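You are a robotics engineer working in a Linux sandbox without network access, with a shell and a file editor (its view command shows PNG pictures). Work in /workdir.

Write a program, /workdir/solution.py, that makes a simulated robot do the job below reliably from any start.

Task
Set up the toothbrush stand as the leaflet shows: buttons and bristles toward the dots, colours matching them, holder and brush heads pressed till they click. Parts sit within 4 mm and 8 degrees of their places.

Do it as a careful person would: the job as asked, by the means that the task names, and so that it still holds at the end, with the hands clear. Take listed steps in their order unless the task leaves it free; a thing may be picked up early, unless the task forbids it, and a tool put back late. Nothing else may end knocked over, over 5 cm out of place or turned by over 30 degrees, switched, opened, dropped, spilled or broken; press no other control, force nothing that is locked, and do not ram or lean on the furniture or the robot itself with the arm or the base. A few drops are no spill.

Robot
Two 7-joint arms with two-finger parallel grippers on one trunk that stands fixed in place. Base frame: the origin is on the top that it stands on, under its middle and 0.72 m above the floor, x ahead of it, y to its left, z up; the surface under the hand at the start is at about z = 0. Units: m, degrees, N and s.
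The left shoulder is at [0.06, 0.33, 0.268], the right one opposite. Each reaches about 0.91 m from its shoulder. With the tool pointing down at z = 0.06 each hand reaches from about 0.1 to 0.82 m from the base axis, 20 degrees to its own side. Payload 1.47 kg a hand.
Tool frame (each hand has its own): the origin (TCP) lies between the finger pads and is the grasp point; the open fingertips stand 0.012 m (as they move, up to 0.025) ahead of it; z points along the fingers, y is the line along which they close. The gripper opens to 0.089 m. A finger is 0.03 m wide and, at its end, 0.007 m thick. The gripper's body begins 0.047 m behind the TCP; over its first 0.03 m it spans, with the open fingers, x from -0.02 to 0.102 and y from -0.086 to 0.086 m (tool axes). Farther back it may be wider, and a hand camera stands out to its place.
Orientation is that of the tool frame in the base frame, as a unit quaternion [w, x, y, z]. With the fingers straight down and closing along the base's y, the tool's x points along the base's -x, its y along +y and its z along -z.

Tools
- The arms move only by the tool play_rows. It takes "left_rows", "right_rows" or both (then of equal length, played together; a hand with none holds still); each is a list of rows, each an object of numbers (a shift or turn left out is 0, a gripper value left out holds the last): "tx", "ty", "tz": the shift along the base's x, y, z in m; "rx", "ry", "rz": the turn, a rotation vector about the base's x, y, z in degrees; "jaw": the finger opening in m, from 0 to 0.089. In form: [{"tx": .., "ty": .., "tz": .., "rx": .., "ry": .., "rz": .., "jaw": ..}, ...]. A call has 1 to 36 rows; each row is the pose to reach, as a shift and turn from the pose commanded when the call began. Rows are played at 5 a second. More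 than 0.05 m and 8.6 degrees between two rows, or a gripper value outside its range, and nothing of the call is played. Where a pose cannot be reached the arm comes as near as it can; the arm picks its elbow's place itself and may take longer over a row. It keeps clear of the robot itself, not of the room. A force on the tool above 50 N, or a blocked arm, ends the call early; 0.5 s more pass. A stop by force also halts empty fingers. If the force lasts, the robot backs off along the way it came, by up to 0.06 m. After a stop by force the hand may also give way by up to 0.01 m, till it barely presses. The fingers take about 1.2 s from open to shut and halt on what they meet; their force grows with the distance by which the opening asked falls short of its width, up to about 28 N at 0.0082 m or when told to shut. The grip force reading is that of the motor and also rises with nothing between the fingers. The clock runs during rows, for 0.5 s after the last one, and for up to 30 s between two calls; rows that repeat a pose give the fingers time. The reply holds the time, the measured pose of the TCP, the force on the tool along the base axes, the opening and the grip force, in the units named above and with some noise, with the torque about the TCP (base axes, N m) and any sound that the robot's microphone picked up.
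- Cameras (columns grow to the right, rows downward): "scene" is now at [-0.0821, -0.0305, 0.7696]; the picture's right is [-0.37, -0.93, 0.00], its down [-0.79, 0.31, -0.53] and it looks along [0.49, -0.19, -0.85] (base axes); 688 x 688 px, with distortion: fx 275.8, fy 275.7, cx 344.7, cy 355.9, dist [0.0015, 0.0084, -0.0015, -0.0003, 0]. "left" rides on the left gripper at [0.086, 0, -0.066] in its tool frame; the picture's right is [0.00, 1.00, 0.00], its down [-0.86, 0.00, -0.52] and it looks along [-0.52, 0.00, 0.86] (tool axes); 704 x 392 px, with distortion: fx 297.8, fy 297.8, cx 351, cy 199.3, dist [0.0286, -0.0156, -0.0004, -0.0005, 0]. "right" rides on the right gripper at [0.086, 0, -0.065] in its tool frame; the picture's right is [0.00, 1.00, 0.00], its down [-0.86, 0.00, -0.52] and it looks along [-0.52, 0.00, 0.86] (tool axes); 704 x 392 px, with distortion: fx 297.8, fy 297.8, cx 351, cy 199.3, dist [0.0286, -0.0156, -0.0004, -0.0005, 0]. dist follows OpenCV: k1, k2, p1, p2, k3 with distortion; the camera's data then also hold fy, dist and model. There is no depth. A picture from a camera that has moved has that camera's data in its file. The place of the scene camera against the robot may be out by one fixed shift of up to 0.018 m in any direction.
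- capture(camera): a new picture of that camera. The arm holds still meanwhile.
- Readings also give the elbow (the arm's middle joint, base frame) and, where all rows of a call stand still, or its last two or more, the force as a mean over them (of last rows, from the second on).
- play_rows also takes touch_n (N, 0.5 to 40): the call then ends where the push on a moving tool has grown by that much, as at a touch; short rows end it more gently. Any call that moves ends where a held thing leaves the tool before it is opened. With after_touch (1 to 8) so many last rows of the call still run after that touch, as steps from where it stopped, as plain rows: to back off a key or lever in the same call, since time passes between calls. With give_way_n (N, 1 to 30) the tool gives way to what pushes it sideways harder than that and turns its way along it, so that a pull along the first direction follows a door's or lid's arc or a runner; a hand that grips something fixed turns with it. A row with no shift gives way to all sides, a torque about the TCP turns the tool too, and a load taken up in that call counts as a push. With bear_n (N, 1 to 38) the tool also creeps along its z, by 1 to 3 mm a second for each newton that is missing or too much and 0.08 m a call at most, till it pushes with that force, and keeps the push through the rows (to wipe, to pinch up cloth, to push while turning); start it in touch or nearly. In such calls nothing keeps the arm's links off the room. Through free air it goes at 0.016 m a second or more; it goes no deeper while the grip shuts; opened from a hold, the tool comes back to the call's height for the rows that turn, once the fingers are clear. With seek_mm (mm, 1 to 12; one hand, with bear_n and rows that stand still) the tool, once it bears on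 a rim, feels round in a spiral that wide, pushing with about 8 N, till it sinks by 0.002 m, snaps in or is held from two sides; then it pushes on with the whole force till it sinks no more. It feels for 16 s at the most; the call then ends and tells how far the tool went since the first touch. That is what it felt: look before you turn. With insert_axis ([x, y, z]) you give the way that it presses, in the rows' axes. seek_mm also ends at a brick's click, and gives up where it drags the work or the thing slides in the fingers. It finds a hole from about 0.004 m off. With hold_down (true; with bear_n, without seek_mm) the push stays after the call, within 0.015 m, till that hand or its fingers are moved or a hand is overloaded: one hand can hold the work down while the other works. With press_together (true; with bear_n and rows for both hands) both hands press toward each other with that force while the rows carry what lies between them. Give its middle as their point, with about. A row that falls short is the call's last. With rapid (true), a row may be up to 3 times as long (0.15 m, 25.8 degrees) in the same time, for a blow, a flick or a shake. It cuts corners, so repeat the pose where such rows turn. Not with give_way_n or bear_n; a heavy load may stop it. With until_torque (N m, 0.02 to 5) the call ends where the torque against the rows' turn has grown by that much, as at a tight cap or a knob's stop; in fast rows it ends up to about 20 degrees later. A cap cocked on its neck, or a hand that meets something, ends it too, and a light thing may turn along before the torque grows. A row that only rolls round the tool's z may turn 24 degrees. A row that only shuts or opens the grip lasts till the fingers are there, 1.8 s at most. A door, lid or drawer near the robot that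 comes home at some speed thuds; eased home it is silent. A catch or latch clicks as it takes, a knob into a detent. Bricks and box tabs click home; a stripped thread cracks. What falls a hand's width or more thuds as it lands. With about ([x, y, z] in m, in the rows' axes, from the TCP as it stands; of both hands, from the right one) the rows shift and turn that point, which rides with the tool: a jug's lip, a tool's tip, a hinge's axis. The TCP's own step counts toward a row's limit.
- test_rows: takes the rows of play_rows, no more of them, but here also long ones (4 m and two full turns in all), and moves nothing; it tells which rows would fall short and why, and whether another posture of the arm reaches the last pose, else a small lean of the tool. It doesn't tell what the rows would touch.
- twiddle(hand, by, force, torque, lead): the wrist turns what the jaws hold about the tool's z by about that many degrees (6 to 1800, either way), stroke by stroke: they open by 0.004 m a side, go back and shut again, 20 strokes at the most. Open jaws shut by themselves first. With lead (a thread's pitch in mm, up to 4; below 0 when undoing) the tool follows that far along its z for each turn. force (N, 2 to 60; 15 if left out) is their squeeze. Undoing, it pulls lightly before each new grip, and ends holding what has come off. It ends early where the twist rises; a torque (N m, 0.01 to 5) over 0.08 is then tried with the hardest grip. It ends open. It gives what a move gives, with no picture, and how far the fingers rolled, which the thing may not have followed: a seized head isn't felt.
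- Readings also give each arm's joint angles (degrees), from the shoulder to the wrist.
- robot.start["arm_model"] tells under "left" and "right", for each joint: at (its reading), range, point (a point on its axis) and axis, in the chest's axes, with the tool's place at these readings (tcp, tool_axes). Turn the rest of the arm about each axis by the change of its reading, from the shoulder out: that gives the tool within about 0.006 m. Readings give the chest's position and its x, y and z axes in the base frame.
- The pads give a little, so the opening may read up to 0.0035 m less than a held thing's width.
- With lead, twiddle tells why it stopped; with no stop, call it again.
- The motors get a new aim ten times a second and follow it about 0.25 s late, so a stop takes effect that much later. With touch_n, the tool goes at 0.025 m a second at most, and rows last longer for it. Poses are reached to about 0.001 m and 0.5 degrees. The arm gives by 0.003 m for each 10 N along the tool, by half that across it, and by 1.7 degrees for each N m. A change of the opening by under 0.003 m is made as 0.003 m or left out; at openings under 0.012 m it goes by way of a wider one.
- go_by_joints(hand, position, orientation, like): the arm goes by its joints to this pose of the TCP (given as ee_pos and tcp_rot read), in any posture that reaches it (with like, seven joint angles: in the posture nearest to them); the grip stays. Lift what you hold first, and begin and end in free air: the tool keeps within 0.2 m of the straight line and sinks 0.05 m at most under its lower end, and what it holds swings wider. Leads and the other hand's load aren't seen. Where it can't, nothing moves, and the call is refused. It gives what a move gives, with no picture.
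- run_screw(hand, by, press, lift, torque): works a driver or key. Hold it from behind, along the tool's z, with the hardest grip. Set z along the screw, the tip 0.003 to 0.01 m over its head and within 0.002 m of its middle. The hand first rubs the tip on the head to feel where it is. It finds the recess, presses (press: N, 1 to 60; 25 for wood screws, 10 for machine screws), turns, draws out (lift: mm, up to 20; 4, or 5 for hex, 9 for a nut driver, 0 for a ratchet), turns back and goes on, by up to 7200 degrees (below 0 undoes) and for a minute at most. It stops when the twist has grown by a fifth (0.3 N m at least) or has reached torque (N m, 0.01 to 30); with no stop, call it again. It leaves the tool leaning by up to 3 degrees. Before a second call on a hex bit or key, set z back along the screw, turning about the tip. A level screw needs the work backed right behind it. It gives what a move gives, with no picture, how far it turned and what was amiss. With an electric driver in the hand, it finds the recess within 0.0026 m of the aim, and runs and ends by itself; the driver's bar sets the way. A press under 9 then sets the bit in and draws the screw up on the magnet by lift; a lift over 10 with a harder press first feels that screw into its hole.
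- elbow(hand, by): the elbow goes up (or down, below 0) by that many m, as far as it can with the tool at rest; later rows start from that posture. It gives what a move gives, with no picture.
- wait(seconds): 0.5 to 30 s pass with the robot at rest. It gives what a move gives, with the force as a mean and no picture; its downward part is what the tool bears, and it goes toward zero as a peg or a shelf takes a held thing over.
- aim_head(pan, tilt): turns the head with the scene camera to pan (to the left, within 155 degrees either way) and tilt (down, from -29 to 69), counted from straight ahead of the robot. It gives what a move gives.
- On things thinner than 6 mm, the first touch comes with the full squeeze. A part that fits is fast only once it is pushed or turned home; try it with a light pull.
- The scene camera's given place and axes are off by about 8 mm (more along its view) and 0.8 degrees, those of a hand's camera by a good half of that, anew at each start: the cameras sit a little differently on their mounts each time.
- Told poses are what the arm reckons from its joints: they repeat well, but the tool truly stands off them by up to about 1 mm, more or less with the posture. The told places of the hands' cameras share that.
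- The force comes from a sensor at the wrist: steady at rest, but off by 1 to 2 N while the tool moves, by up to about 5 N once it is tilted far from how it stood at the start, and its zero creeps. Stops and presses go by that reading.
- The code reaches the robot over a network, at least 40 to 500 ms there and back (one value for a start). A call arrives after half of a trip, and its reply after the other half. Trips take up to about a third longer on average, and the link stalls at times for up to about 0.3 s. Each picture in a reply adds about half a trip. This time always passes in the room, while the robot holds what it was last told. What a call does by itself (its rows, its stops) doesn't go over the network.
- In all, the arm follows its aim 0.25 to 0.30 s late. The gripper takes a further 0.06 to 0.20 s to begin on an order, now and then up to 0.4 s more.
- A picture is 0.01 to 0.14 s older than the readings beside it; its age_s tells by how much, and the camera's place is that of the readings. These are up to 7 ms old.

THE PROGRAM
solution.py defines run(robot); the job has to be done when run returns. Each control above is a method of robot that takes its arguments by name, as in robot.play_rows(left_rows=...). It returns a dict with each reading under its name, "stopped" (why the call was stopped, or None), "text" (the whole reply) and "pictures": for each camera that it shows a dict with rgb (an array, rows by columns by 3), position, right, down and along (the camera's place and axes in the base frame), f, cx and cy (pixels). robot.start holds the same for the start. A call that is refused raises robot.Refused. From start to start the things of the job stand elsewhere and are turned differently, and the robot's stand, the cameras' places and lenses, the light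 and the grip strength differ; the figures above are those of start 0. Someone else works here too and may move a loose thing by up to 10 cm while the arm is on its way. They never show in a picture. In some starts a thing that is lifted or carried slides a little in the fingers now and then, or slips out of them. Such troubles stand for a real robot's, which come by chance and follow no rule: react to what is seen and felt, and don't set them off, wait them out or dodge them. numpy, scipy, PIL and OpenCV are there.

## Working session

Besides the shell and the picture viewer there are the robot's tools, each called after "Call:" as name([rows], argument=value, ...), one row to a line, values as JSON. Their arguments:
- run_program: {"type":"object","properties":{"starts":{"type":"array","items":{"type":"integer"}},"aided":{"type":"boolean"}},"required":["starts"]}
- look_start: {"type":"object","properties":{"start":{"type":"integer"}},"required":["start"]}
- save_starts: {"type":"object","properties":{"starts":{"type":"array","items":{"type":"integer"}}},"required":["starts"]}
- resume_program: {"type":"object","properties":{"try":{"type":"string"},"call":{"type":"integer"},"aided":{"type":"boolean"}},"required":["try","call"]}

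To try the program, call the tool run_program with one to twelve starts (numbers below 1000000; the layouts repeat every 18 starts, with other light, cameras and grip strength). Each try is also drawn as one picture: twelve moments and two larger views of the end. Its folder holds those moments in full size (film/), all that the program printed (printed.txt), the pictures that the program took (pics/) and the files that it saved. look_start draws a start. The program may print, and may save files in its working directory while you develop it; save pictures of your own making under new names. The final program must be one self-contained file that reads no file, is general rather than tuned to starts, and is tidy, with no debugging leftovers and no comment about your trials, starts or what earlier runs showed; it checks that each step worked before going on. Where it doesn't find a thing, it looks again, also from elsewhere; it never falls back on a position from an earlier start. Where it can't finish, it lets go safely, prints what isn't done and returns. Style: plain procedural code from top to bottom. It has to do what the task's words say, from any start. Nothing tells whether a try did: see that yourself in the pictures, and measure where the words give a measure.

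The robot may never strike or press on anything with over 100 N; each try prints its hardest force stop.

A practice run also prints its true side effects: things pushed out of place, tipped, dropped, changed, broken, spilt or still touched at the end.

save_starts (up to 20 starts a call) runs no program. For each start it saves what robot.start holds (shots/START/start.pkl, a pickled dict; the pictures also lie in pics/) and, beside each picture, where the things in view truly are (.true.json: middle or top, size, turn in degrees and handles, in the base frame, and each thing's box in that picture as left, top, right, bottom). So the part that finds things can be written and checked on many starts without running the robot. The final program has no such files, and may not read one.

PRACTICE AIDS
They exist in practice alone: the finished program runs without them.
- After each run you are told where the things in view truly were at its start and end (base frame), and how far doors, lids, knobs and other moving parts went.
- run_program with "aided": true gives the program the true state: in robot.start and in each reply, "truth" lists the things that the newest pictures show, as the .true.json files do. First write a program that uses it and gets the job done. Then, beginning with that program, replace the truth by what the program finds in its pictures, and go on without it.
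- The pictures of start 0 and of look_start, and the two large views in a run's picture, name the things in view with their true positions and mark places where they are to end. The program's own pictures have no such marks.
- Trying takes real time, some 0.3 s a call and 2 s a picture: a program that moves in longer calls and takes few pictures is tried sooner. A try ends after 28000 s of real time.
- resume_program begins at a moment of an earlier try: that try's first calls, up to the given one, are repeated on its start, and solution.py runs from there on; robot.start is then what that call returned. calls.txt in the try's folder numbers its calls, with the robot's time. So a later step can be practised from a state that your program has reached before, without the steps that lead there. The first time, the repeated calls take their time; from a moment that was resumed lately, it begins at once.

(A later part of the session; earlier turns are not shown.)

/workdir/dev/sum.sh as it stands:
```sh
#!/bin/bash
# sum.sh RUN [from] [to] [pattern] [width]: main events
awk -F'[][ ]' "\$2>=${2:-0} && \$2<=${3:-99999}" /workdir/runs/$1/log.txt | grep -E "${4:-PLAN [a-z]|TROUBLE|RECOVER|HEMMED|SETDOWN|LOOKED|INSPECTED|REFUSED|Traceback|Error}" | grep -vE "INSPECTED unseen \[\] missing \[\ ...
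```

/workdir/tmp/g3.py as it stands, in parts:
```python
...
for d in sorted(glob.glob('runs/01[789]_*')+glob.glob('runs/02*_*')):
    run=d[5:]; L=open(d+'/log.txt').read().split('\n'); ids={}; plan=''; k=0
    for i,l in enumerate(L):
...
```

View /workdir/tmp/a.png

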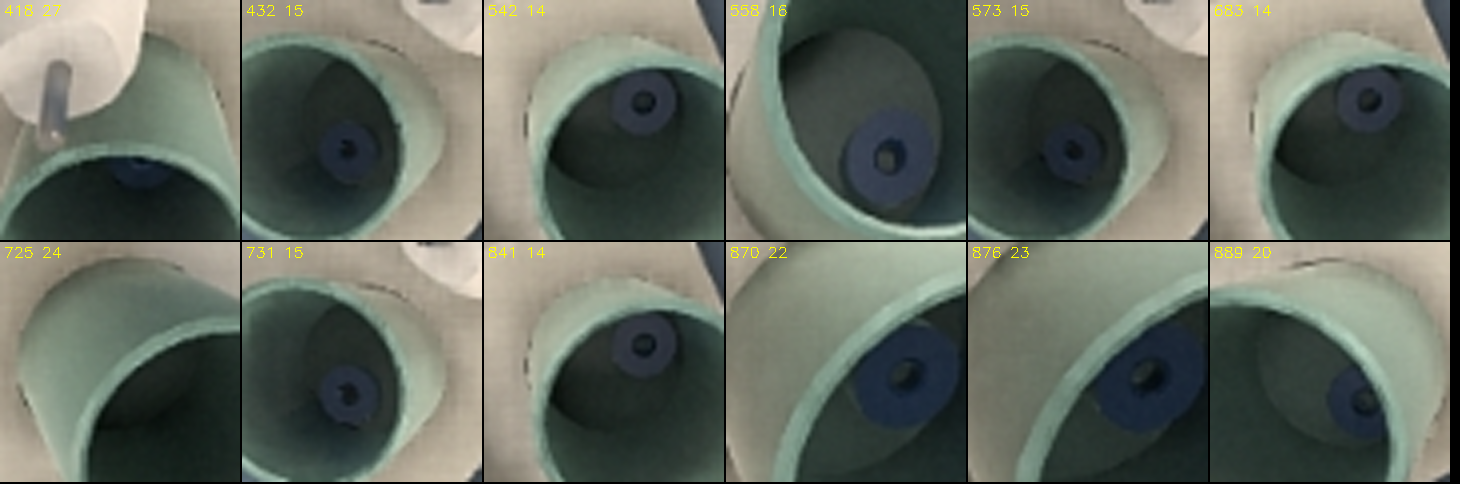

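```bash
cd /workdir; cat src/a_head.py src/d_motion.py
```

```text
"""Sets up the toothbrush stand: holder, tube, timer, tumbler, handles, rings, heads, covers.

Lengths are in metres (shapes are written in millimetres), angles in degrees.
A pose is a pair (position, rotation matrix) in the robot's base frame.
"""
from itertools import groupby, islice

import cv2
import numpy as np
from scipy.spatial import ConvexHull, cKDTree
from scipy.spatial.transform import Rotation


class Record:
    """A bundle of named values."""

    def __init__(self, **values):
        self.__dict__.update(values)


class Trouble(Exception):
    """A step did not work out."""


HANDS = ("left", "right")
state = Record()

# ---------------------------------------------------------------- geometry

UP = np.array([0.0, 0.0, 1.0])
LEVEL = np.eye(3)
STANDING = (np.zeros(3), LEVEL)


def turn(axis, degrees):
    return Rotation.from_euler(axis, degrees, degrees=True).as_matrix()


def mm(*values):
    return np.array(values, float) / 1000


def put(pose, points):
    """Points given in the frame of a pose, in the frame that the pose is given in."""
    return points @ pose[1].T + pose[0]


def chain(a, b):
    return put(a, b[0]), a[1] @ b[1]


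def invert(pose):
    return -pose[1].T @ pose[0], pose[1].T


def shifted(pose, shift):
    return pose[0] + shift, pose[1]


def nudged(pose, step):
    """The pose after a shift and a turn (radians) that are given in its own axes."""
    return chain(pose, (step[:3], Rotation.from_rotvec(step[3:]).as_matrix()))


def angle_between(a, b):
    return np.degrees(Rotation.from_matrix(a @ b.T).magnitude())


def heading(vector):
    return np.degrees(np.arctan2(vector[1], vector[0]))


def upright(pose):
    return pose[1][2, 2] > 0.97


def levelled(pose):
    """The nearest pose that stands flat on the table."""
    return pose[0] * [1, 1, 0], turn("z", heading(pose[1][:, 0]))


def distance(a, b):
    return float(np.linalg.norm(a - b))



# ---------------------------------------------------------------- moving the arms

SIDE = {"left": 1, "right": -1}
SHOULDER = {hand: np.array([0.06, 0.33 * SIDE[hand], 0.268]) for hand in HANDS}
WIDE = 0.089
WRIST = 0.25            # from the TCP back to the wrist
REACH = 0.705           # from the shoulder to the wrist
UPPER_ARM, FOREARM, WRIST_LINK = 0.298, 0.351, 0.076


def other_hand(hand):
    return HANDS[1 - HANDS.index(hand)]


def hands_in_order():
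    return [state.main, other_hand(state.main)]


def tool(yaw, tilt=0):
    """Fingers down and leaning by tilt toward yaw; the camera is on the other side."""
    return turn("z", yaw) @ turn("y", -tilt) @ np.diag([-1.0, 1.0, -1.0])


def reading(hand):
    w, x, y, z = state.reply[hand + "_tcp_rot"]
    return np.array(state.reply[hand + "_ee_pos"]), Rotation.from_quat([x, y, z, w]).as_matrix()


def opening(hand):
    return state.reply[hand + "_opening"]


def joints(hand):
    return list(state.reply[hand + "_joint angles"])


def wrist_offset(hand, pose):
    return pose[0] - WRIST * pose[1][:, 2] - SHOULDER[hand]


def to_polar(hand, pose):
    """The wrist's radius and bearing from the shoulder, and the hand's twist against that bearing."""
    wrist = wrist_offset(hand, pose)
    return np.array([np.hypot(*wrist[:2]), heading(wrist), (heading(pose[1][:, 1]) - 90 - heading(wrist)) % 360])


def from_polar(hand, radius, bearing, twist, z, tilt=0):
    return np.r_[SHOULDER[hand][:2] + radius * turn("z", bearing)[:2, 0], z], tool(bearing + twist, tilt)


def station(hand, radius, outward, twist, z, tilt=0):
    """A polar pose that is mirrored for the two hands."""
    return from_polar(hand, radius, SIDE[hand] * outward, SIDE[hand] * twist, z, tilt)


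def drawn_in(hand, pose):
    """The pose, brought nearer to the shoulder if the arm is too short for it."""
    wrist = wrist_offset(hand, pose)
    share = np.sqrt(REACH ** 2 - wrist[2] ** 2) / np.hypot(*wrist[:2])
    return shifted(pose, np.r_[wrist[:2], 0] * min(share - 1, 0))


def line(start, goal, step=0.045):
    """Poses along the straight way to a goal, at most a row apart."""
    shift, spin = goal[0] - start[0], Rotation.from_matrix(goal[1] @ start[1].T).as_rotvec()
    count = int(max(np.linalg.norm(shift) / step, np.degrees(np.linalg.norm(spin)) / 8.3)) + 1
    return [(start[0] + shift * k / count, Rotation.from_rotvec(spin * k / count).as_matrix() @ start[1])
            for k in range(1, count + 1)]


def rows_for(hand, poses, jaw, longest_turn):
    """Rows for the poses, up to the one that is turned farther than this from the hand's aim."""
    position, axes = state.aim[hand]
    rows, spin = [], np.zeros(3)
    for p, r in poses[:36]:
        short = Rotation.from_matrix(r @ axes.T).as_rotvec(degrees=True)
        spin = min(short, short * (1 - 360 / (np.linalg.norm(short) + 1e-9)), key=lambda way: distance(way, spin))
        if np.linalg.norm(spin) > longest_turn:
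            break
        rows.append(dict(zip(("tx", "ty", "tz", "rx", "ry", "rz"), np.r_[p - position, spin].tolist())))
    return rows if jaw is None else [dict(row, jaw=float(np.clip(jaw, 0, WIDE))) for row in rows]


def reachable(hand, poses, jaw):
    """Asks the robot whether the arm can go through these poses."""
    try:
        return "fall short" not in state.robot.test_rows(**{hand + "_rows": rows_for(hand, poses, jaw, 290)})["text"]
    except state.robot.Refused:
        return False


def arrive(hand, reply, goal):
    """Takes note of the reply to a move; gives whether the hand got to its goal."""
    state.reply = reply
    state.heard += str(reply.get("heard", ""))
    position, axes = reading(hand)
    kept_axes = angle_between(axes, goal[1]) < 1.5
    there = not reply["stopped"] and kept_axes and distance(position, goal[0]) < 0.004
    state.aim[hand] = goal[0] if there else position, goal[1] if kept_axes else axes
    return there


def play(hand, poses, jaw=None, **options):
    """Plays one row for each pose; gives whether the hand arrived."""
    while poses:
        rows = rows_for(hand, poses, jaw, 170)
        try:
            reply = state.robot.play_rows(**{hand + "_rows": rows}, **options)
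        except state.robot.Refused as refusal:
            raise Trouble("a move was refused: %s" % refusal) from None
        if not arrive(hand, reply, poses[len(rows) - 1]):
            return False
        poses = poses[len(rows):]
    return True


def move(hand, goal, step=0.045, **options):
    """Goes straight to a pose, by step a row, and comes to rest there."""
    return play(hand, line(state.aim[hand], goal, step) + [goal] * 2, **options)


def rise(hand, height, step=0.01):
    return move(hand, drawn_in(hand, shifted(state.aim[hand], UP * height)), step)


def set_jaw(hand, width):
    play(hand, [state.aim[hand]] * 2, width)


def go_by_joints(hand, pose):
    """Goes to a pose nearby, in the posture that has the elbow at the top; gives whether the hand arrived."""
    like = joints(hand)
    like[0], like[2], like[4] = -SIDE[hand] * float(to_polar(hand, pose)[1]), 0, like[4] - like[2]
    x, y, z, w = Rotation.from_matrix(pose[1]).as_quat().tolist()
    try:
        reply = state.robot.go_by_joints(hand=hand, position=pose[0].tolist(), orientation=[w, x, y, z], like=like)
    except state.robot.Refused:
        return False
    return arrive(hand, reply, pose)


def look(hand):
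    picture = state.robot.capture(camera=hand)["pictures"][hand]
    return new_view(hand, picture, reading(hand)[0], opening(hand))


# ---------------------------------------------------------------- keeping clear

def surface(shape):
    """Points all over the outside of a shape."""
    found = []
    for piece in solids(shape):
        size = np.ptp(piece.points, axis=0).max()
        step = np.clip(size / 35, 0.003, 0.012)
        shares = np.linspace(0, 1, int(size / step) + 2)
        weights = np.array([(a, b, 1 - a - b) for a in shares for b in shares if a + b < 1.001])
        points = (weights @ piece.points[ConvexHull(piece.points).simplices]).reshape(-1, 3)
        found.append(points[np.unique((points / step).round() @ [1, 1e3, 1e6], return_index=True)[1]])
    return np.vstack(found)


SURFACES = {name: surface(shape) for name, shape in SHAPES.items()}
LENGTHS = {name: points[:, 2].max() for name, points in SURFACES.items()}
SURFACES["leaflet"] *= 1 + SURFACES["leaflet"][:, 2:].clip(0, 0.1) * [0.3, 0.8, 0.3]
BODY_BOXES = [(mm(-24, -56, -80), mm(24, 56, -47)), (mm(-42, -56, -170), mm(42, 56, -80)),
              (mm(66, -24, -100), mm(115, 24, -44)), (mm(30, -18, -145), mm(100, 18, -80)),
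              (mm(-60, -60, -320), mm(60, 60, -170))]
HAND_CORNERS = np.vstack([box_corners(*box) for box in BODY_BOXES + finger_boxes(WIDE)])


def obstacles(*leave_out):
    return np.vstack([put(thing.pose, SURFACES[thing.name]) for thing in state.things if thing not in leave_out])


def hand_bulk(*openings):
    """A bulk is a list of frames in the tool's frame, each with its boxes."""
    return [(STANDING, np.array(BODY_BOXES + [box for width in openings for box in finger_boxes(width)]))]


def load_bulk(part, grip):
    return [(grip, np.array([(piece.points.min(0), piece.points.max(0)) for piece in solids(part.shape)]))]


def clearance(points, pose, bulk):
    """The least distance (up to 5 cm) between the points and a bulk that rides with a pose."""
    least = 0.05
    for frame, boxes in bulk:
        local = put(invert(chain(pose, frame)), points)
        local = local[np.all((local > boxes.min((0, 1)) - least) & (local < boxes.max((0, 1)) + least), 1), None]
        gaps = np.maximum(np.maximum(boxes[:, 0] - local, local - boxes[:, 1]), 0)
        least = float(np.sqrt(np.sum(gaps ** 2, -1).min(initial=least ** 2)))
    return least


def lowest(pose, boxes):
    return pose[0][2] + (np.array(boxes) * pose[1][2]).min(1).sum(1).min()


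def height_of(pose, bulk):
    return min(lowest(chain(pose, frame), boxes) for frame, boxes in bulk)


def arm_line(hand, pose):
    """Points along the upper arm and the forearm while the elbow stands up; the elbow is the fourth."""
    wrist = wrist_offset(hand, pose)
    outward = np.r_[wrist[:2], 0] / np.hypot(*wrist[:2])
    inward = pose[1][2, 2] * outward - (pose[1][:, 2] @ outward) * UP
    end = wrist + WRIST_LINK * inward / np.linalg.norm(inward)
    span = np.linalg.norm(end)
    slope = np.arctan2(end[2], end @ outward)
    slope += np.arccos(np.clip((UPPER_ARM ** 2 + span ** 2 - FOREARM ** 2) / (2 * UPPER_ARM * span), -1, 1))
    elbow = UPPER_ARM * (np.cos(slope) * outward + np.sin(slope) * UP)
    return SHOULDER[hand] + np.vstack([np.linspace(0.4 * elbow, elbow, 4), np.linspace(elbow, end, 8)[1:]])


def forearm_room(arm):
    """The room between the lower end of the forearm and the table with the parts on it."""
    if arm[-1][2] > 0.275:
        return 0.05
    tops = np.array([thing.pose[0] + thing.pose[1][:, 2] * LENGTHS[thing.name] for thing in state.things if thing.kind in GRASPS])
    gaps = arm[-4:, None] - tops.reshape(-1, 3)
    gaps[..., 2] = gaps[..., 2].clip(0)
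    return np.linalg.norm(gaps, axis=-1).min(initial=arm[-1][2] + 0.01) - 0.07


def arm_room(hand, pose):
    """The room that the arm has to spare toward the wall, the leaflet and the things under it."""
    if state.wall is None:
        return 0.05
    arm, leaflet, (normal, offset) = arm_line(hand, pose), named("leaflet")[0], state.wall
    sideways = abs(np.sin(np.radians(heading(arm[-1] - SHOULDER[hand]) - heading(normal))))
    farthest = max(arm[3] @ normal + 0.06 + 0.1 * sideways, arm[-1] @ normal + 0.08, (put(pose, HAND_CORNERS) @ normal).max())
    beside_leaflet = outside_by(leaflet.shape[1], put(invert(leaflet.pose), arm)).min() - 0.07
    return min(offset - 0.015 - farthest, beside_leaflet, forearm_room(arm))


def elbow_at_risk(hand, pose):
    """Rows may swivel the elbow far to the side; tells whether it could then meet the wall."""
    if state.wall is None or state.wall[1] - SHOULDER[hand] @ state.wall[0] > UPPER_ARM + 0.075:
        return False
    arm = arm_line(hand, pose) - SHOULDER[hand]
    swivels = Rotation.from_rotvec(np.outer(np.linspace(-60, 60, 9), arm[-1] / np.linalg.norm(arm[-1])), degrees=True)
    return bool(((SHOULDER[hand] + swivels.apply(arm[3])) @ state.wall[0]).max() > state.wall[1] - 0.075)


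def room_gauge(hand, start, bulk, leave_out):
    """A function that tells how much room a pose leaves round the arm and the bulk that it carries."""
    idle = put(reading(other_hand(hand)), SURFACES["hand"])
    points = np.vstack([obstacles(leave_out), idle[:len(idle) * (clearance(idle, start, bulk) > 0.015)]])
    return lambda pose: min(clearance(points, pose, bulk), arm_room(hand, pose), height_of(pose, bulk))


def routes(hand, start, goal, bulk, leave_out, twist=180):
    """Free ways up, round the shoulder and down again, the lowest first; twist tells how the wrist is wound."""
    room = room_gauge(hand, start, bulk, leave_out)

    def climb(pose, level, least):
        for lift in (0.04, 1, 0):
            top = drawn_in(hand, shifted(pose, UP * min(lift, level[0][2] - pose[0][2])))
            if (all(room(between) >= least for between in line(pose, top, 0.02))
                    and all(room(between) > 0.012 for between in line(top, level, 0.02))):
                return [pose, top, level]
        return None

    ends, heights = np.array([to_polar(hand, start), to_polar(hand, goal)]), np.array([start[0][2], goal[0][2]])
    ends[0, 2] += 360 * round((twist - ends[0, 2]) / 360)
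    floor = max(heights.min(), (0.05 if leave_out else 0.16) - height_of((np.zeros(3), tool(0)), bulk))
    for z in np.arange(floor, max(floor, 0.45) + 0.03, 0.04) if room(goal) >= 0.001 else []:
        for near, far in ((0.28, 0.7), (0.28, 0.3), (0.2, 0.2)):
            a, b = np.c_[np.clip(ends, (near, -170, 15), (far, 170, 345)), np.maximum(heights, z)]
            length = np.linalg.norm([b[0] - a[0], np.radians(b[1] - a[1]) * max(a[0], b[0]), b[3] - a[3]])
            count = int(max(length / 0.045, abs(sum(b[1:3] - a[1:3])) / 8.2)) + 2
            arc = [drawn_in(hand, from_polar(hand, *key)) for key in np.linspace(a, b, count)]
            up = all(room(pose) > 0.025 for pose in arc) and climb(start, arc[0], min(room(start), 0))
            down = up and climb(goal, arc[-1], 0.001)
            if down:
                yield Record(up=up, arc=arc[1:], down=down[::-1], swing=abs(b[1] - a[1]))
                break


def outline(way, count):
    """The corners of a route, with at most so many poses along its arc."""
    return way.up[1:] + way.arc[:-1:len(way.arc) // count + 1] + way.down


def present_bulk(hand, jaw):
    return hand_bulk(opening(hand), jaw or opening(hand)) + (load_bulk(state.held, state.grip) if state.held else [])


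def free_way(hand, goal, jaw, further=()):
    """A route from where the hand is that the robot says it can follow, and on through further poses."""
    ways = routes(hand, state.aim[hand], goal, present_bulk(hand, jaw), state.held, 180 + SIDE[hand] * joints(hand)[6])
    return next((way for way in islice(ways, 3) if reachable(hand, [*outline(way, 22), *further], jaw)), None)


def get_clear(hand):
    """If a hand is shut in, takes it a little way toward where there is more room; gives whether it did."""
    start = state.aim[hand]
    room = room_gauge(hand, start, present_bulk(hand, None), state.held)

    def can_rise(pose):
        higher = drawn_in(hand, shifted(pose, UP * 0.05))
        return room(higher) > 0.02 and reachable(hand, [pose, higher], None)

    if can_rise(start):
        return False
    goals = [shifted(start, turn("z", yaw) @ mm(70, 0, z)) for z in (0, 50) for yaw in range(0, 360, 30)]
    rooms = [[room(pose) for pose in line(start, goal, 0.01)] for goal in goals]
    for spare, goal in sorted(zip(rooms, goals), key=lambda way: -np.mean(way[0])):
        if min(spare) >= min(room(start), 0.003) and can_rise(goal):
            return move(hand, goal, 0.005, touch_n=5)
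    return False


def follow(hand, poses, jaw):
    """Goes through poses by rows, but by the joints where rows would put the elbow at risk."""
    for at_risk, stretch in groupby(poses, lambda pose: elbow_at_risk(hand, pose)):
        stretch = list(stretch)
        if at_risk and not all(go_by_joints(hand, pose) for pose in stretch):
            return
        play(hand, stretch * (not at_risk) + stretch[-1:], jaw)
        if state.reply["stopped"] or distance(reading(hand)[0], stretch[-1][0]) > 0.01:
            return


def travel(hand, goal, jaw=None):
    """Takes the hand, and what it holds, to a pose by a free way. Between its legs the elbow is brought up again."""
    way = free_way(hand, goal, jaw)
    if way is None and get_clear(hand):
        way = free_way(hand, goal, jaw)
    if way is None:
        raise Trouble("there is no free way for the %s hand" % hand)
    length = len(way.arc) // int(way.swing / 40 + 1) + 1
    legs = [way.arc[k:k + length] for k in range(0, len(way.arc), length)] + [way.down[1:] + [goal] * 2]
    legs[0] = way.up[1:2] + way.up[1:] + legs[0]
    for leg in legs:
        follow(hand, [pose for a, b in zip([state.aim[hand]] + leg, leg) for pose in line(a, b, 0.049)], jaw)
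        if leg is not legs[-1] and not state.reply["stopped"] and abs(joints(hand)[2]) > 7:
            go_by_joints(hand, state.aim[hand])
        if state.reply["stopped"] or distance(reading(hand)[0], leg[-1][0]) > 0.01:
            raise Trouble("the %s hand was stopped on its way" % hand)


def park(hand):
    """Takes an arm up and out of the other's way: the main one out along the wall, the other one drawn in."""
    goals = [station(hand, 0.25, -10, 180, 0.42)]
    if state.wall and hand == state.main:
        goals.insert(0, station(hand, 0.5, (SIDE[hand] * heading(state.wall[0])) % 180 - 90, 180, 0.42))
    elif state.wall:
        goals.insert(0, station(hand, 0.2, 5, 320, 0.45))
    for goal in goals:
        if distance(state.aim[hand][0], goal[0]) < 0.01:
            return
        if free_way(hand, goal, None):
            return travel(hand, goal)
    raise Trouble("the %s arm can't get out of the way" % hand)


def use(hand):
    """Clears the field for one hand."""
    park(other_hand(hand))
    state.hand = hand
```

```bash
cd /workdir; for r in runs/02[012]_*; do grep -B3 -H "left the tool\|slipped" $r/log.txt | grep -E "left the tool|slipped" | cut -c1-170 | sed 's/runs\///; s/\/log.txt//; s/  */ /g'; done | head -60
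```

```text
020_start24:[153 253s] l n11 [305.1 362.8 127. ] F [0.4, 0.3, 0.1] jaw 11.5/0.1 [ -5 -39 -2 168 -2 51 -2] stopped in row 4 (left hand): the held thing
020_start24:[858 1418s] l n15 [369.5 592.5 82.9] F [0.2, -1.2, -0.3] jaw 7.6/0.0 [-28 2 -12 142 1 36 19] stopped in row 6 (left hand): the held thi
020_start33:[112 171s] r n7 [ 359.9 -382.2 108.1] F [-0.3, 0.3, 0.0] jaw 36.7/0.0 [-21 -21 12 160 6 42 24] stopped in row 6 (right hand): the held t
020_start33:[218 335s] r n8 [ 625.4 -533.8 106.8] F [-0.5, 0.1, -0.5] jaw 13.1/0.0 [-17 32 -3 93 2 55 -64] stopped in row 8 (right hand): the held 
020_start33:[219 335s] TROUBLE in see_grip : the timer slipped out of the fingers
020_start37:[226 328s] l n7 [378.9 247.3 109.6] F [-0.4, -0.2, -0.3] jaw 36.7/0.0 [ -4 -17 19 155 8 41 52] stopped in row 7 (left hand): the held thi
020_start37:[958 1486s] l n30 [250.2 267.5 206.3] F [-0.8, 0.6, -0.6] jaw 1.2/0.0 [ 45 -64 -22 163 -20 80 28] stopped in row 28 (left hand): the held th
020_start41:[183 344s] r n8 [ 301.9 -544.9 76.8] F [-0.1, -0.3, -1.2] jaw 36.8/0.2 [-34 -12 -8 158 -3 34 -10] stopped in row 8 (right hand): the held
020_start41:[184 344s] TROUBLE in see_grip : the holder slipped out of the fingers
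020_start41:[808 1569s] r n17 [ 273.5 -452. 89.7] F [0.0, 0.2, -1.7] jaw 0.8/0.0 [-24 -36 0 174 -16 39 -96] stopped in row 5 (right hand): the held 
020_start41:[846 1661s] r n29 {'touch_n': 3} [ 307.6 -531.4 32.6] F [0.4, -0.1, -1.4] jaw 2.0/0.1 stopped in row 7 (right hand): the held thing left the
020_start41:[878 1738s] r n14 [ 375.4 -661.8 90.8] F [0.5, 0.3, -1.2] jaw 2.3/0.1 [ -38 10 -9 130 2 41 -110] stopped in row 14 (right hand): t
020_start44:[747 1166s] r n14 [ 223.4 -215.7 173.3] F [-0.1, -0.1, -0.1] jaw 1.9/0.1 [ 34 -59 1 169 1 70 46] stopped in row 14 (right hand): the he
020_start48:[1084 1739s] r n12 [ 439.6 -485. 149.8] F [1.7, -0.5, 1.3] jaw 7.1/0.1 [-21 -5 -1 137 0 49 -37] stopped in row 9 (right hand): the held
021_start51:[336 556s] r n11 [ 630.3 -478.1 197.6] F [-0.1, 0.8, 0.0] jaw 14.4/0.0 [-12 24 -3 90 1 65 25] stopped in row 4 (right hand): the held 
021_start54:[150 238s] r n12 [ 544. -412.4 217.6] F [0.0, 0.2, 0.3] jaw 36.8/0.0 [-11 5 1 113 0 62 22] stopped in row 7 (right hand): the held t
021_start55:[288 535s] l n16 [ 96.2 103. 222. ] F [0.1, 0.0, 0.6] jaw 14.4/0.1 [ 77 -52 3 158 3 73 -27] stopped in row 5 (left hand): the held thing
021_start55:[639 1267s] l n3 [244.9 254.4 231.4] F [-0.1, -0.2, 0.3] jaw 1.9/0.1 stopped in row 3 (left hand): the held thing left the tool; the commande
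021_start56:[658 1104s] l n21 [413.8 352.5 170.8] F [-0.1, 0.4, -0.4] jaw 2.1/0.1 [-16 -19 12 146 5 53 127] stopped in row 6 (left hand): the held thi
021_start64:[714 1236s] l n6 [345.8 277.1 230.1] F [0.1, -0.1, -0.5] jaw 2.0/0.0 [ 8 -36 2 148 2 68 -36] stopped in row 4 (left hand): the held thin
021_start64:[963 1760s] l n21 [258.8 306.7 270.8] F [0.0, 0.0, -0.6] jaw 7.6/0.0 [ 18 -59 -7 153 -6 86 -30] stopped in row 21 (left hand): the held thi
022_start60:[786 1263s] l n17 [377.1 621.8 93.4] F [-0.7, -0.2, 0.8] jaw 7.6/0.0 [-46 5 4 136 -1 40 -46] stopped in row 17 (left hand): the held th
022_start62:[600 1215s] r n17 [ 235.3 -425.8 238.1] F [-0.3, 0.2, 0.1] jaw 14.4/0.0 [-37 -60 6 158 5 82 45] stopped in row 14 (right hand): the hel
022_start62:[727 1469s] r n7 [ 451. -474. 81.1] F [0.3, 0.2, 0.4] jaw 15.2/0.0 [-25 4 5 139 0 37 6] stopped in row 5 (right hand): the held t
022_start68:[116 192s] r n13 [ 245. -406.8 97.9] F [0.7, -0.2, -0.4] jaw 36.9/0.1 [-26 -51 5 179 5 52 28] stopped in row 4 (right hand): the held
022_start68:[149 254s] r n24 [ 426.1 -267.9 109.6] F [1.2, -0.3, -0.1] jaw 36.9/0.1 [-28 -10 38 147 9 41 42] stopped in row 24 (right hand): the hel
022_start68:[664 1104s] r n11 [315. -68.2 256.8] F [0.8, -0.5, -0.4] jaw 2.1/0.1 [ 66 -22 -18 133 -7 68 3] stopped in row 9 (right hand): the held th
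```

```bash
cd /workdir; cat src/f_plan.py
```

```text
# ---------------------------------------------------------------- choosing a grasp

ANY_YAW = range(0, 360, 15)
TILTS = [*range(-168, 181, 12), -150, -30, 30, 150]

# For each kind of part: the hand's yaws round it, its width there and the height of the fingertips on it (mm).
GRASPS = {
    "holder": [((0, 180), 46, 24)],
    "tube": [((0, 180), 11, 86)],
    "timer": [(ANY_YAW, 22.6, 52)],
    "tumbler": [(ANY_YAW, 57, 54)],
    "handle": [((0, 180), 23.7, 82), ((90, 270), 28.7, 82)],
    "ring": [(ANY_YAW, 18.2, 1.2)],
    "head": [((0, 90, 180, 270), 10.8, 22)],
    "cover": [((0, 180), 20.1, 8), ((90, 270), 16.4, 8)],
}
# Rough grasps, from any side, will do for moving a part but not for fitting it. For standing parts:
# the height of the fingertips, how far off the pads' middle it is taken (mm), and the most that the hand may lean.
STANDING_GRASPS = {"cover": [(13, 0, 48), (13, 9, 36), (13, -9, 36)], "ring": [(1.2, 9, 0), (1.2, -9, 0)],
                   "tube": [(52, 0, 48)], "handle": [(82, 0, 48)], "head": [(22, 0, 48)]}
# For fallen parts: the places along them at which they may be taken across; short ones may be taken end to end.
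FALLEN_GRASPS = {"cover": [9], "tube": [52, 30, 8], "timer": [33, 8], "tumbler": [34, 14], "handle": [82, 50, 20],
                 "head": [22, 6]}
SHORT = ("holder", "timer", "tumbler", "ring", "cover", "head")
# The turns that leave a part looking the same.
LIKE_TURNS = {"tube": [0, 180], "cover": [0, 180], "timer": ANY_YAW, "tumbler": ANY_YAW, "ring": ANY_YAW}
MOST_LEAN = 66
PLAY = 0.014            # by how much the fingers open wider than a part
SQUEEZE = 0.009         # by how much they are told to shut narrower
LIFT = 0.03             # how far a part is lifted off the table, or off its seat, before it is carried
HOVER = 0.016           # how far above its seat a part is looked at


def lean(axes):
    """How far the fingers lean from straight down; infinite unless they close about level."""
    return np.degrees(np.arccos(np.clip(-axes[2, 2], -1, 1))) if abs(axes[2, 1]) < 0.2 else np.inf


def new_grasp(axes, height, width, aside=0, doubt=0, sink=8):
    return Record(axes=axes, height=height / 1000, width=width / 1000, aside=aside / 1000, doubt=doubt, sink=sink / 1000)


def rough_grasps(part):
    points, length = SURFACES[part.name] * 1000, corners(part)[:, 2].max() * 1000
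    across = STANDING_GRASPS.get(part.kind, [])
    if not upright(part.pose):
        across = [(height, 0, 180) for height in FALLEN_GRASPS.get(part.kind, [])]
    for yaw in ANY_YAW:
        for height, aside, most in across:
            width = 2 * abs(points[abs(points[:, 2] - height - 4) < 20] @ tool(yaw)[:, 1]).max()
            doubt = 1 + abs(aside) / 9 + abs(np.sin(np.radians(2 * yaw)))
            yield from (new_grasp(tool(yaw, tilt), height, width, aside, doubt) for tilt in TILTS if abs(tilt) <= most)
        for roll in (90, -90) if part.kind in SHORT else ():
            for aside in (0, 11, -11) if part.kind in ("cover", "head") else (0,):
                yield new_grasp(turn("z", yaw) @ turn("x", roll), length / 2 - 4, length, aside, 2 + abs(aside) / 5, 0)


def grasps_on(part, rough=False):
    """The grasps that come at a part from above, the straightest first."""
    found = [new_grasp(tool(yaw, tilt), height, width)
             for yaws, width, height in GRASPS[part.kind] for yaw in yaws for tilt in TILTS]
    found = [grasp for grasp in found + list(rough_grasps(part)) * rough if lean(part.pose[1] @ grasp.axes) < MOST_LEAN]
    for grasp in found:
        grasp.cost = grasp.doubt + lean(part.pose[1] @ grasp.axes) / 10
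    return sorted(found, key=lambda grasp: grasp.cost)


def grasp_pose(part, grasp, later_up):
    """The tool's pose in the frame of a part that it holds; later_up is the part's way up when it is set down."""
    up, fingers = part.pose[1][2], finger_boxes(grasp.width)
    aside = grasp.aside or np.clip(-0.046 * (up @ grasp.axes[:, 0]), -0.011, 0.011)
    pad = np.array([aside, 0, fingertip(grasp.width) - 0.004])
    pose = UP * (grasp.height + 0.004) - grasp.axes @ pad - up * grasp.sink * (abs(up[2]) < 0.5), grasp.axes
    for way, most in ((up, 0.03), (later_up, 0.013 * (part.kind != "ring"))):
        tips = min((put(pose, box_corners(*box)) @ way).min() for box in fingers)
        pose = shifted(pose, way * np.clip((corners(part) @ way).min() + 0.001 - tips, 0, most))
    return pose


def fits_round(part, pose, width):
    return clearance(SURFACES[part.name], pose, hand_bulk(width + 0.004)) > 0


def standoff(part, pose):
    """How far above a grasp the fingers are clear of the part."""
    return max(put(part.pose, corners(part))[:, 2].max() + 0.012 - lowest(pose, finger_boxes(0.03)), 0.03)


def strain(hand, pose):
    """How awkward a pose is for the arm; infinite where it is out of the question."""
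    wrist, twist = wrist_offset(hand, pose), to_polar(hand, pose)[2]
    outward, across, up = turn("z", -heading(pose[0] - SHOULDER[hand])) @ wrist
    stretch, fold = np.linalg.norm(wrist), np.linalg.norm([max(outward - 0.05, 0), across / 2, up])
    if stretch > REACH or fold < 0.13 or outward < 0.08 or not 18 < twist < 342:
        return np.inf
    arm, room, side_view = arm_line(hand, pose), arm_room(hand, pose), np.array([-UP, turn("z", heading(wrist))[:, 0]])
    bent_back = heading(side_view @ pose[1][:, 2]) - heading(side_view @ (arm[-1] - arm[3]))
    if room < 0.002 or bent_back > 44:
        return np.inf
    return ((abs(twist - 180) / 160) ** 4 + 70 * max(0.185 - fold, 0) + 25 * max(stretch - 0.67, 0)
            + 60 * max(0.03 - room, 0) + max(bent_back - 30, 0) / 7 + 2 * elbow_at_risk(hand, pose)
            + 7 * (outside_by(SHAPES["post"][-1], arm).min() < 0.05))


def crowding(points, pose, width):
    """How tight it is for the hand to come down to a pose; infinite where there is no room."""
    points, bulk = points[np.linalg.norm(points[:, :2] - pose[0][:2], axis=1) < 0.35], hand_bulk(width + PLAY)
    if lowest(pose, BODY_BOXES) < 0.006:
        return np.inf
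    room, tips = 0.05, lowest(pose, bulk[0][1])
    for lift in np.arange(0, 0.26, 0.025):
        points = points[points[:, 2] > tips + lift - (0.012 if lift else 0.0005)]
        room = min(room, clearance(points, shifted(pose, UP * lift), bulk))
        if room < 0.0025:
            return np.inf
    return 3 * max(1 - room / 0.012, 0) ** 2


def alike(a, b):
    return distance(a[0], b[0]) < 0.03 and distance(a[1][:, 2], b[1][:, 2]) < 0.15 and angle_between(a[1], b[1]) < 35


def pose_cost(hand, points, pose, width):
    """How bad it is for a hand to work in a pose."""
    slant = lean(pose[1])
    cost = strain(hand, pose) + strain(hand, shifted(pose, UP * 0.04)) / 10 + slant / 20 if slant < MOST_LEAN else np.inf
    if cost == np.inf:
        return cost
    return cost + crowding(points, pose, width) + 4 * sum(alike(pose, other) for other in state.failed)


def easy_to_take(part, points, rough):
    costs = (pose_cost(hand, points, chain(part.pose, grasp_pose(part, grasp, UP)), grasp.width) + 2 * (hand != state.main)
             for hand in hands_in_order() for grasp in grasps_on(part, rough))
    return any(cost < 3.5 for cost in costs)


def options(hand, part, goals, rough=False):
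    """The ways in which a hand could take a part and set it at one of the goals (pose, cost), the best first."""
    points, found, costs = obstacles(part), [], {}

    def cost_at(pose, width):
        key = tuple(np.r_[pose[0], pose[1].ravel()].round(4))
        if key not in costs:
            costs[key] = pose_cost(hand, points, pose, width)
        return costs[key]

    least = min(cost for _, cost in goals)
    for grasp in grasps_on(part, rough):
        if len({id(plan.grasp) for plan in found if plan.cost < least + grasp.cost}) > 7:
            break
        pose = grasp_pose(part, grasp, goals[0][0][1][2])
        pick = chain(part.pose, pose)
        if not fits_round(part, pose, grasp.width):
            continue
        first = grasp.doubt + cost_at(pick, grasp.width)
        for goal, extra in goals if first < np.inf else []:
            put_at = chain(goal, pose)
            cost = first + extra + cost_at(put_at, grasp.width)
            if cost < np.inf:
                cost += abs(to_polar(hand, put_at)[2] - to_polar(hand, pick)[2]) / 360
                found.append(Record(cost=cost, hand=hand, part=part, width=grasp.width, rough=bool(grasp.doubt > 0),
                                    grasp=pose, goal=goal, pick=pick, place=put_at))
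    return sorted(found, key=lambda plan: plan.cost)


def first_that_works(plans, lift):
    """The first of the plans that the robot says it can follow; lift is the height of the approach to the goal."""
    failed = []
    for plan in sorted(plans, key=lambda plan: plan.cost):
        if len(failed) >= 14:
            break
        if any(alike(pose, other) for pose in (plan.pick, plan.place) for other in failed):
            continue
        hand, jaw, above = plan.hand, plan.width + PLAY, shifted(plan.pick, UP * standoff(plan.part, plan.pick))
        use(hand)
        there = free_way(hand, above, jaw, line(above, plan.pick, 0.008))
        if not there:
            failed.append(plan.pick)
            continue
        bulk = hand_bulk(plan.width) + load_bulk(plan.part, invert(plan.grasp))
        onward = routes(hand, shifted(plan.pick, UP * LIFT), shifted(plan.place, UP * lift), bulk, plan.part)
        if any(reachable(hand, outline(there, 8) + outline(way, 17) + [plan.place], jaw) for way in islice(onward, 2)):
            return plan
        failed.append(plan.place)
    return None


def seat_pose(seat):
    host = seat.host.part.pose if seat.host.part else seat_pose(seat.host)
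    return chain(host, (seat.mouth - UP * seat.depth, LEVEL))


def seat_goals(seat):
    turns = LIKE_TURNS.get(seat.name.split()[-1], [0])
    return [(chain(seat_pose(seat), (np.zeros(3), turn("z", yaw))), 0) for yaw in turns]


def direct_plan(seat, dearest):
    """The best way to take a standing part straight to its seat."""
    for hand in hands_in_order():
        plans = [plan for part in loose(seat.name) if upright(part.pose)
                 for plan in options(hand, part, seat_goals(seat)) if plan.cost < dearest]
        plan = first_that_works(plans, seat.depth + LIFT + 0.006)
        if plan:
            return plan
    return None


def free_spots(part, hands, count):
    """Places on the bare table with room round them that these hands reach well, each with its cost."""
    size = np.linalg.norm(corners(part), axis=1).max() if part.kind == "holder" else 0.03
    spots = TABLE_GRID[cv2.erode(state.bare.astype(np.uint8), np.ones((7, 7), np.uint8)) > 0].astype(float)
    points, way = obstacles(part), np.linalg.norm(spots - part.pose[0] * [1, 1, 0], axis=1)
    room, headroom = (cKDTree(points[points[:, 2] > z, :2]).query(spots[:, :2])[0] for z in (-1, 0.22))
    costs = 40 * np.maximum(0.09 + size - room, 0) + 15 * np.maximum(0.25 - headroom, 0) + 2 * way + 3 * (way < 0.05)
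    costs += 30 * np.maximum(0.15 - spots[:, 0], 0)
    for hand in hands:
        costs += 20 * np.maximum(abs(np.linalg.norm((spots - SHOULDER[hand])[:, :2], axis=1) - 0.43) - 0.1, 0)
    costs[room < size + 0.015] = np.inf
    for _ in range(count):
        if np.isfinite(costs).any():
            spot, cost = spots[costs.argmin()], costs.min()
            costs[np.linalg.norm(spots - spot, axis=1) < 0.09] = np.inf
            yield spot, cost


def standing_goals(part, hand, seat):
    """Goals on the table for a part; best is one at which it faces the arm as it will in its seat."""
    ghost = seat and new_thing(part.name, seat_pose(seat))
    fitter = next((other for other in hands_in_order() if seat and options(other, ghost, seat_goals(seat))), hand)
    period = 360 / len(LIKE_TURNS.get(part.kind, [0]))
    goals = []
    for spot, cost in free_spots(part, {hand, fitter}, 4):
        best = heading(spot - SHOULDER[fitter])
        best += heading(ghost.pose[1][:, 0]) - heading(ghost.pose[0] - SHOULDER[fitter]) if seat else 0
        for yaw in range(0, 360, 30):
            goals.append(((spot, turn("z", best + yaw)), cost + abs((yaw + period / 2) % period - period / 2) / 45))
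    return goals


def lying_goals(part, hand, rest):
    """Goals on the table at which a part lies so that the main hand can stand it up; best with its top toward the arm."""
    ghost, points, goals = new_thing(part.name, rest), obstacles(part), []
    grasps = [(grasp_pose(ghost, grasp, UP), grasp.width) for grasp in grasps_on(ghost, True) if lean(grasp.axes) < MOST_LEAN]
    grasps = [(pose, width) for pose, width in grasps if fits_round(ghost, pose, width) and lowest(pose, BODY_BOXES) > 0.006]
    for spot, cost in free_spots(part, {hand, state.main}, 5):
        for yaw in range(-180, 180, 30):
            goal = chain((spot, turn("z", heading(SHOULDER[state.main] - spot) + yaw)), rest)
            later = min((pose_cost(state.main, points, chain(goal, pose), width) for pose, width in grasps), default=np.inf)
            goals.append((goal, cost + min(later, 12) + abs(yaw) / 45))
    return goals


def parking(part, rest, hand, seat=None):
    return standing_goals(part, hand, seat) if upright(rest) else lying_goals(part, hand, rest)


def stable_poses(part):
    """The ways to set a part down: standing, or else lying on a side that it can be turned to or has now."""
    x, y, z = part.pose[1][2]
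    sides = on_side(0, 90, 180, 270) if abs(z) > 0.9 or part.kind == "holder" else on_side(heading((-x, y)))
    return [STANDING] + [resting(part.name, side) for side in sides + UPSIDE_DOWN * int(z < -0.9)]


def relay_plan(parts, seat=None):
    """A way to set one of these parts on a free spot: standing, or else lying, as a step toward that."""
    for hand in hands_in_order():
        for lying in (False, True):
            plans = []
            for part in [part for part in parts if not (lying and upright(part.pose))]:
                for rest in stable_poses(part)[1:] if lying else [STANDING]:
                    goals = parking(part, rest, hand, seat)
                    plans += options(hand, part, goals, True) if goals else []
            plan = first_that_works(plans, 2 * LIFT)
            if plan:
                return plan
    return None


def neighbours(parts, seated):
    """The loose parts near these, or else the seated ones that lift straight out, the nearest first."""
    def gap(thing):
        return min(distance(middle(thing)[:2], middle(part)[:2]) for part in parts)

    kinds = ("tube", "timer", "tumbler", "handle") if seated else GRASPS
    others = [thing for thing in state.things
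              if thing.kind in kinds and bool(thing.host) == seated and not riders(thing) and thing not in parts]
    return [thing for thing in sorted(others, key=gap) if gap(thing) < 0.13]


def blockers(parts, seated):
    """If none of these parts is easy to take: the neighbours without which one would be."""
    def easy_without(*things):
        return any(easy_to_take(part, obstacles(part, *things), not upright(part.pose)) for part in parts)

    return [] if easy_without() else [thing for thing in neighbours(parts, seated) if easy_without(thing)]


def clearing_plan(things):
    return next((plan for plan in (relay_plan([thing]) for thing in things) if plan), None)


def helping_plan(seat, last_resort):
    """A move toward filling a seat whose part can't be taken straight there."""
    parts = loose(seat.name)
    plan = clearing_plan(blockers(parts, False)) or relay_plan(parts, seat)
    if plan is None and last_resort:
        plan = clearing_plan(blockers(parts, True) + neighbours(parts, False))
    return plan


def hemmed_in(steps):
    """The loose parts that will be hard to get at when their turn has come and the stand has grown."""
    things = [thing for thing in state.things if thing.kind not in GRASPS]
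    found = []
    for step in steps:
        things += [new_thing(seat.name, seat_pose(seat)) for seat in step]
        points = np.vstack([put(thing.pose, SURFACES[thing.name]) for thing in things])
        parts = [part for name in dict.fromkeys(seat.name for seat in step) for part in loose(name)]
        found += [part for part in parts if not easy_to_take(part, points, False)]
    return found
```

```bash
cd /workdir; bash dev/sum.sh 020_start34 0 900 "PLAN [a-z]|TROUBLE|RECOVER|FORCED|FOUND|SETDOWN|HEMMED|RELAY|INSPECTED|LOOKED" 260 | head -50; cat tmp/t36.py; cat dev/mos.py
```

```text
[95 125s] FOUND rack s0.81 m0.77 [603.6 425.6 0. ] y-133.0 t0.0 up1.00; holder s1.04 m0.56 [101.5 203.9 -0. ] y117.4 t0.0 up1.00; tumbler s1.07 m0.55 [357.3 129.5 0. ] y3.7 t0.0 up1.00; tube s0.73 m0.36 [214.2 -94.3 0. ] y-167.4 t0.0 up1.00; missing [] cpu54
[97 125s] PLAN holder 1 left w46 cost6.2 pick[13 -72 5 187 12] place[24 -8 6 228 12]
[111 178s] FORCED DROP holder 8 22 [165.8 53.9 181.2] y117.4 t11.7
[113 181s] TROUBLE in insert : forced drop
[113 181s] RECOVER
[130 207s] FOUND holder s0.75 m0.56 [362.5 46.8 50.7] y36.2 t17.7 up-0.95; tumbler s0.99 m0.49 [357.5 151.4 0. ] y2.4 t0.0 up1.00; handle s0.97 m0.91 [150.2 61.6 12.1] y-140.5 t90.0 up-0.00; handle s1.08 m0.55 [313.7 76.7 12.1] y-68.1 t90.0 up-0.00; missing []
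[130 207s] LOOKED missing []
[130 207s] RELAY? holder [362.5 46.8 50.7] y36.2 t17.7
[130 207s] RELAY? holder [362.5 46.8 50.7] y36.2 t17.7
[130 207s] RELAY? handle [313.7 76.7 12.1] y-68.1 t90.0
[130 207s] RELAY? tumbler [357.5 151.4 0. ] y2.4 t0.0
[132 207s] PLAN tumbler 924 left w57 cost0.9 pick[35 -31 8 183 0] place[39 47 8 180 0]
[143 254s] SETDOWN tumbler [330. 615. 0.] y76.5 t0.0
[168 293s] LOOKED missing []
[168 293s] RELAY? holder [362.5 46.8 50.7] y36.2 t17.7
[168 293s] RELAY? handle [313.7 76.7 12.1] y-68.1 t90.0
[182 337s] HEMMED ['holder', 'handle'] 1
[182 337s] RELAY? holder [362.5 46.8 50.7] y36.2 t17.7
[182 337s] RELAY? handle [313.7 76.7 12.1] y-68.1 t90.0
[182 337s] RELAY? holder [362.5 46.8 50.7] y36.2 t17.7
[182 337s] RELAY? holder [362.5 46.8 50.7] y36.2 t17.7
[182 337s] RELAY? handle [313.7 76.7 12.1] y-68.1 t90.0
[198 391s] HEMMED ['holder', 'handle'] 1
[198 391s] RELAY? holder [362.5 46.8 50.7] y36.2 t17.7
[198 391s] RELAY? handle [313.7 76.7 12.1] y-68.1 t90.0
[198 391s] RELAY? holder [362.5 46.8 50.7] y36.2 t17.7
[198 391s] RELAY? holder [362.5 46.8 50.7] y36.2 t17.7
[198 391s] RELAY? handle [313.7 76.7 12.1] y-68.1 t90.0
"""offline: from recorded drop states, let the planner bring the loose parts of the step to their seats"""
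import sys,time; sys.path.insert(0,'dev')
from off import *
def solve(seat,label):
    t=time.time(); out=[]; ok=False; moves=0
    for k in range(6):
        parts=loose(seat.name); r=direct_plan(seat,7 if moves==0 else np.inf)
        if r: ok=True; out.append(f'direct {r.hand[0]} {r.cost:.0f}'); r.part.pose=seat_pose(seat); seat.part=r.part; r.part.host=seat.host.part; break
        moves+=1; r=helping_plan(seat,moves>1)
        if r: out.append(f"{r.hand[0]}{'' if r.part in parts else ' '+r.part.name} {r.cost:.0f} w{r.width*1000:.0f} {pol(r.hand,r.pick)[[0,1,3,4]]}>{pol(r.hand,r.place)[[0,1,3,4]]}{'S' if upright(r.goal) else 'L'}"); r.part.pose=r.goal; r.part.host=None
        elif moves>1: break
    print(label,'OK ' if ok else 'BAD',seat.name,' | '.join(out).replace('  ',' ').replace('[ ','['),f'{time.time()-t:.0f}s',flush=True)
if __name__=='__main__':
  for a in sys.argv[1:]:
    s,k,name=a.split(':'); name=name.replace('_',' '); V=load(os.environ.get('R','018')+'_start'+s); k=int(k); at_call(V,k)
    if os.environ.get('REFIND'):
        W=[v for v in V if v.id<=k][-3:]; state.things=[t for t in state.things if t not in loose(name)]
        find_things(W,W[0].tool[0]*[1,1,0],.45,True,SURE)
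    for seat in seats_of():
        if seat.name==name and not seat.part and loose(name): solve(seat,a)
"""mos.py run:id[:x0,y0,x1,y1] ... raw views side by side -> tmp/a.png"""
import sys; sys.path.insert(0,'/workdir/dev')
from off import *
ims=[]; cache={}; S=float(os.environ.get('S',1))
for a in sys.argv[1:]:
    run,k,*b=a.split(':'); run=run if '_' in run else os.environ.get('R','018')+'_start'+run
    if run not in cache: cache[run]=load(run)
    v=[v for v in cache[run] if v.id==int(k)][0]; b=[int(x) for x in (b[0] if b else os.environ.get('B','120,0,590,392')).split(',')]
    im=np.ascontiguousarray(cv2.resize(v.rgb[b[1]:b[3],b[0]:b[2],::-1],None,fx=S,fy=S,interpolation=cv2.INTER_CUBIC)[::-1,::-1]); cv2.putText(im,a,(5,20),0,.6,(0,255,255),2); ims.append(im)
pack(ims,'/workdir/tmp/a.png',int(os.environ.get('W',1420)))
```

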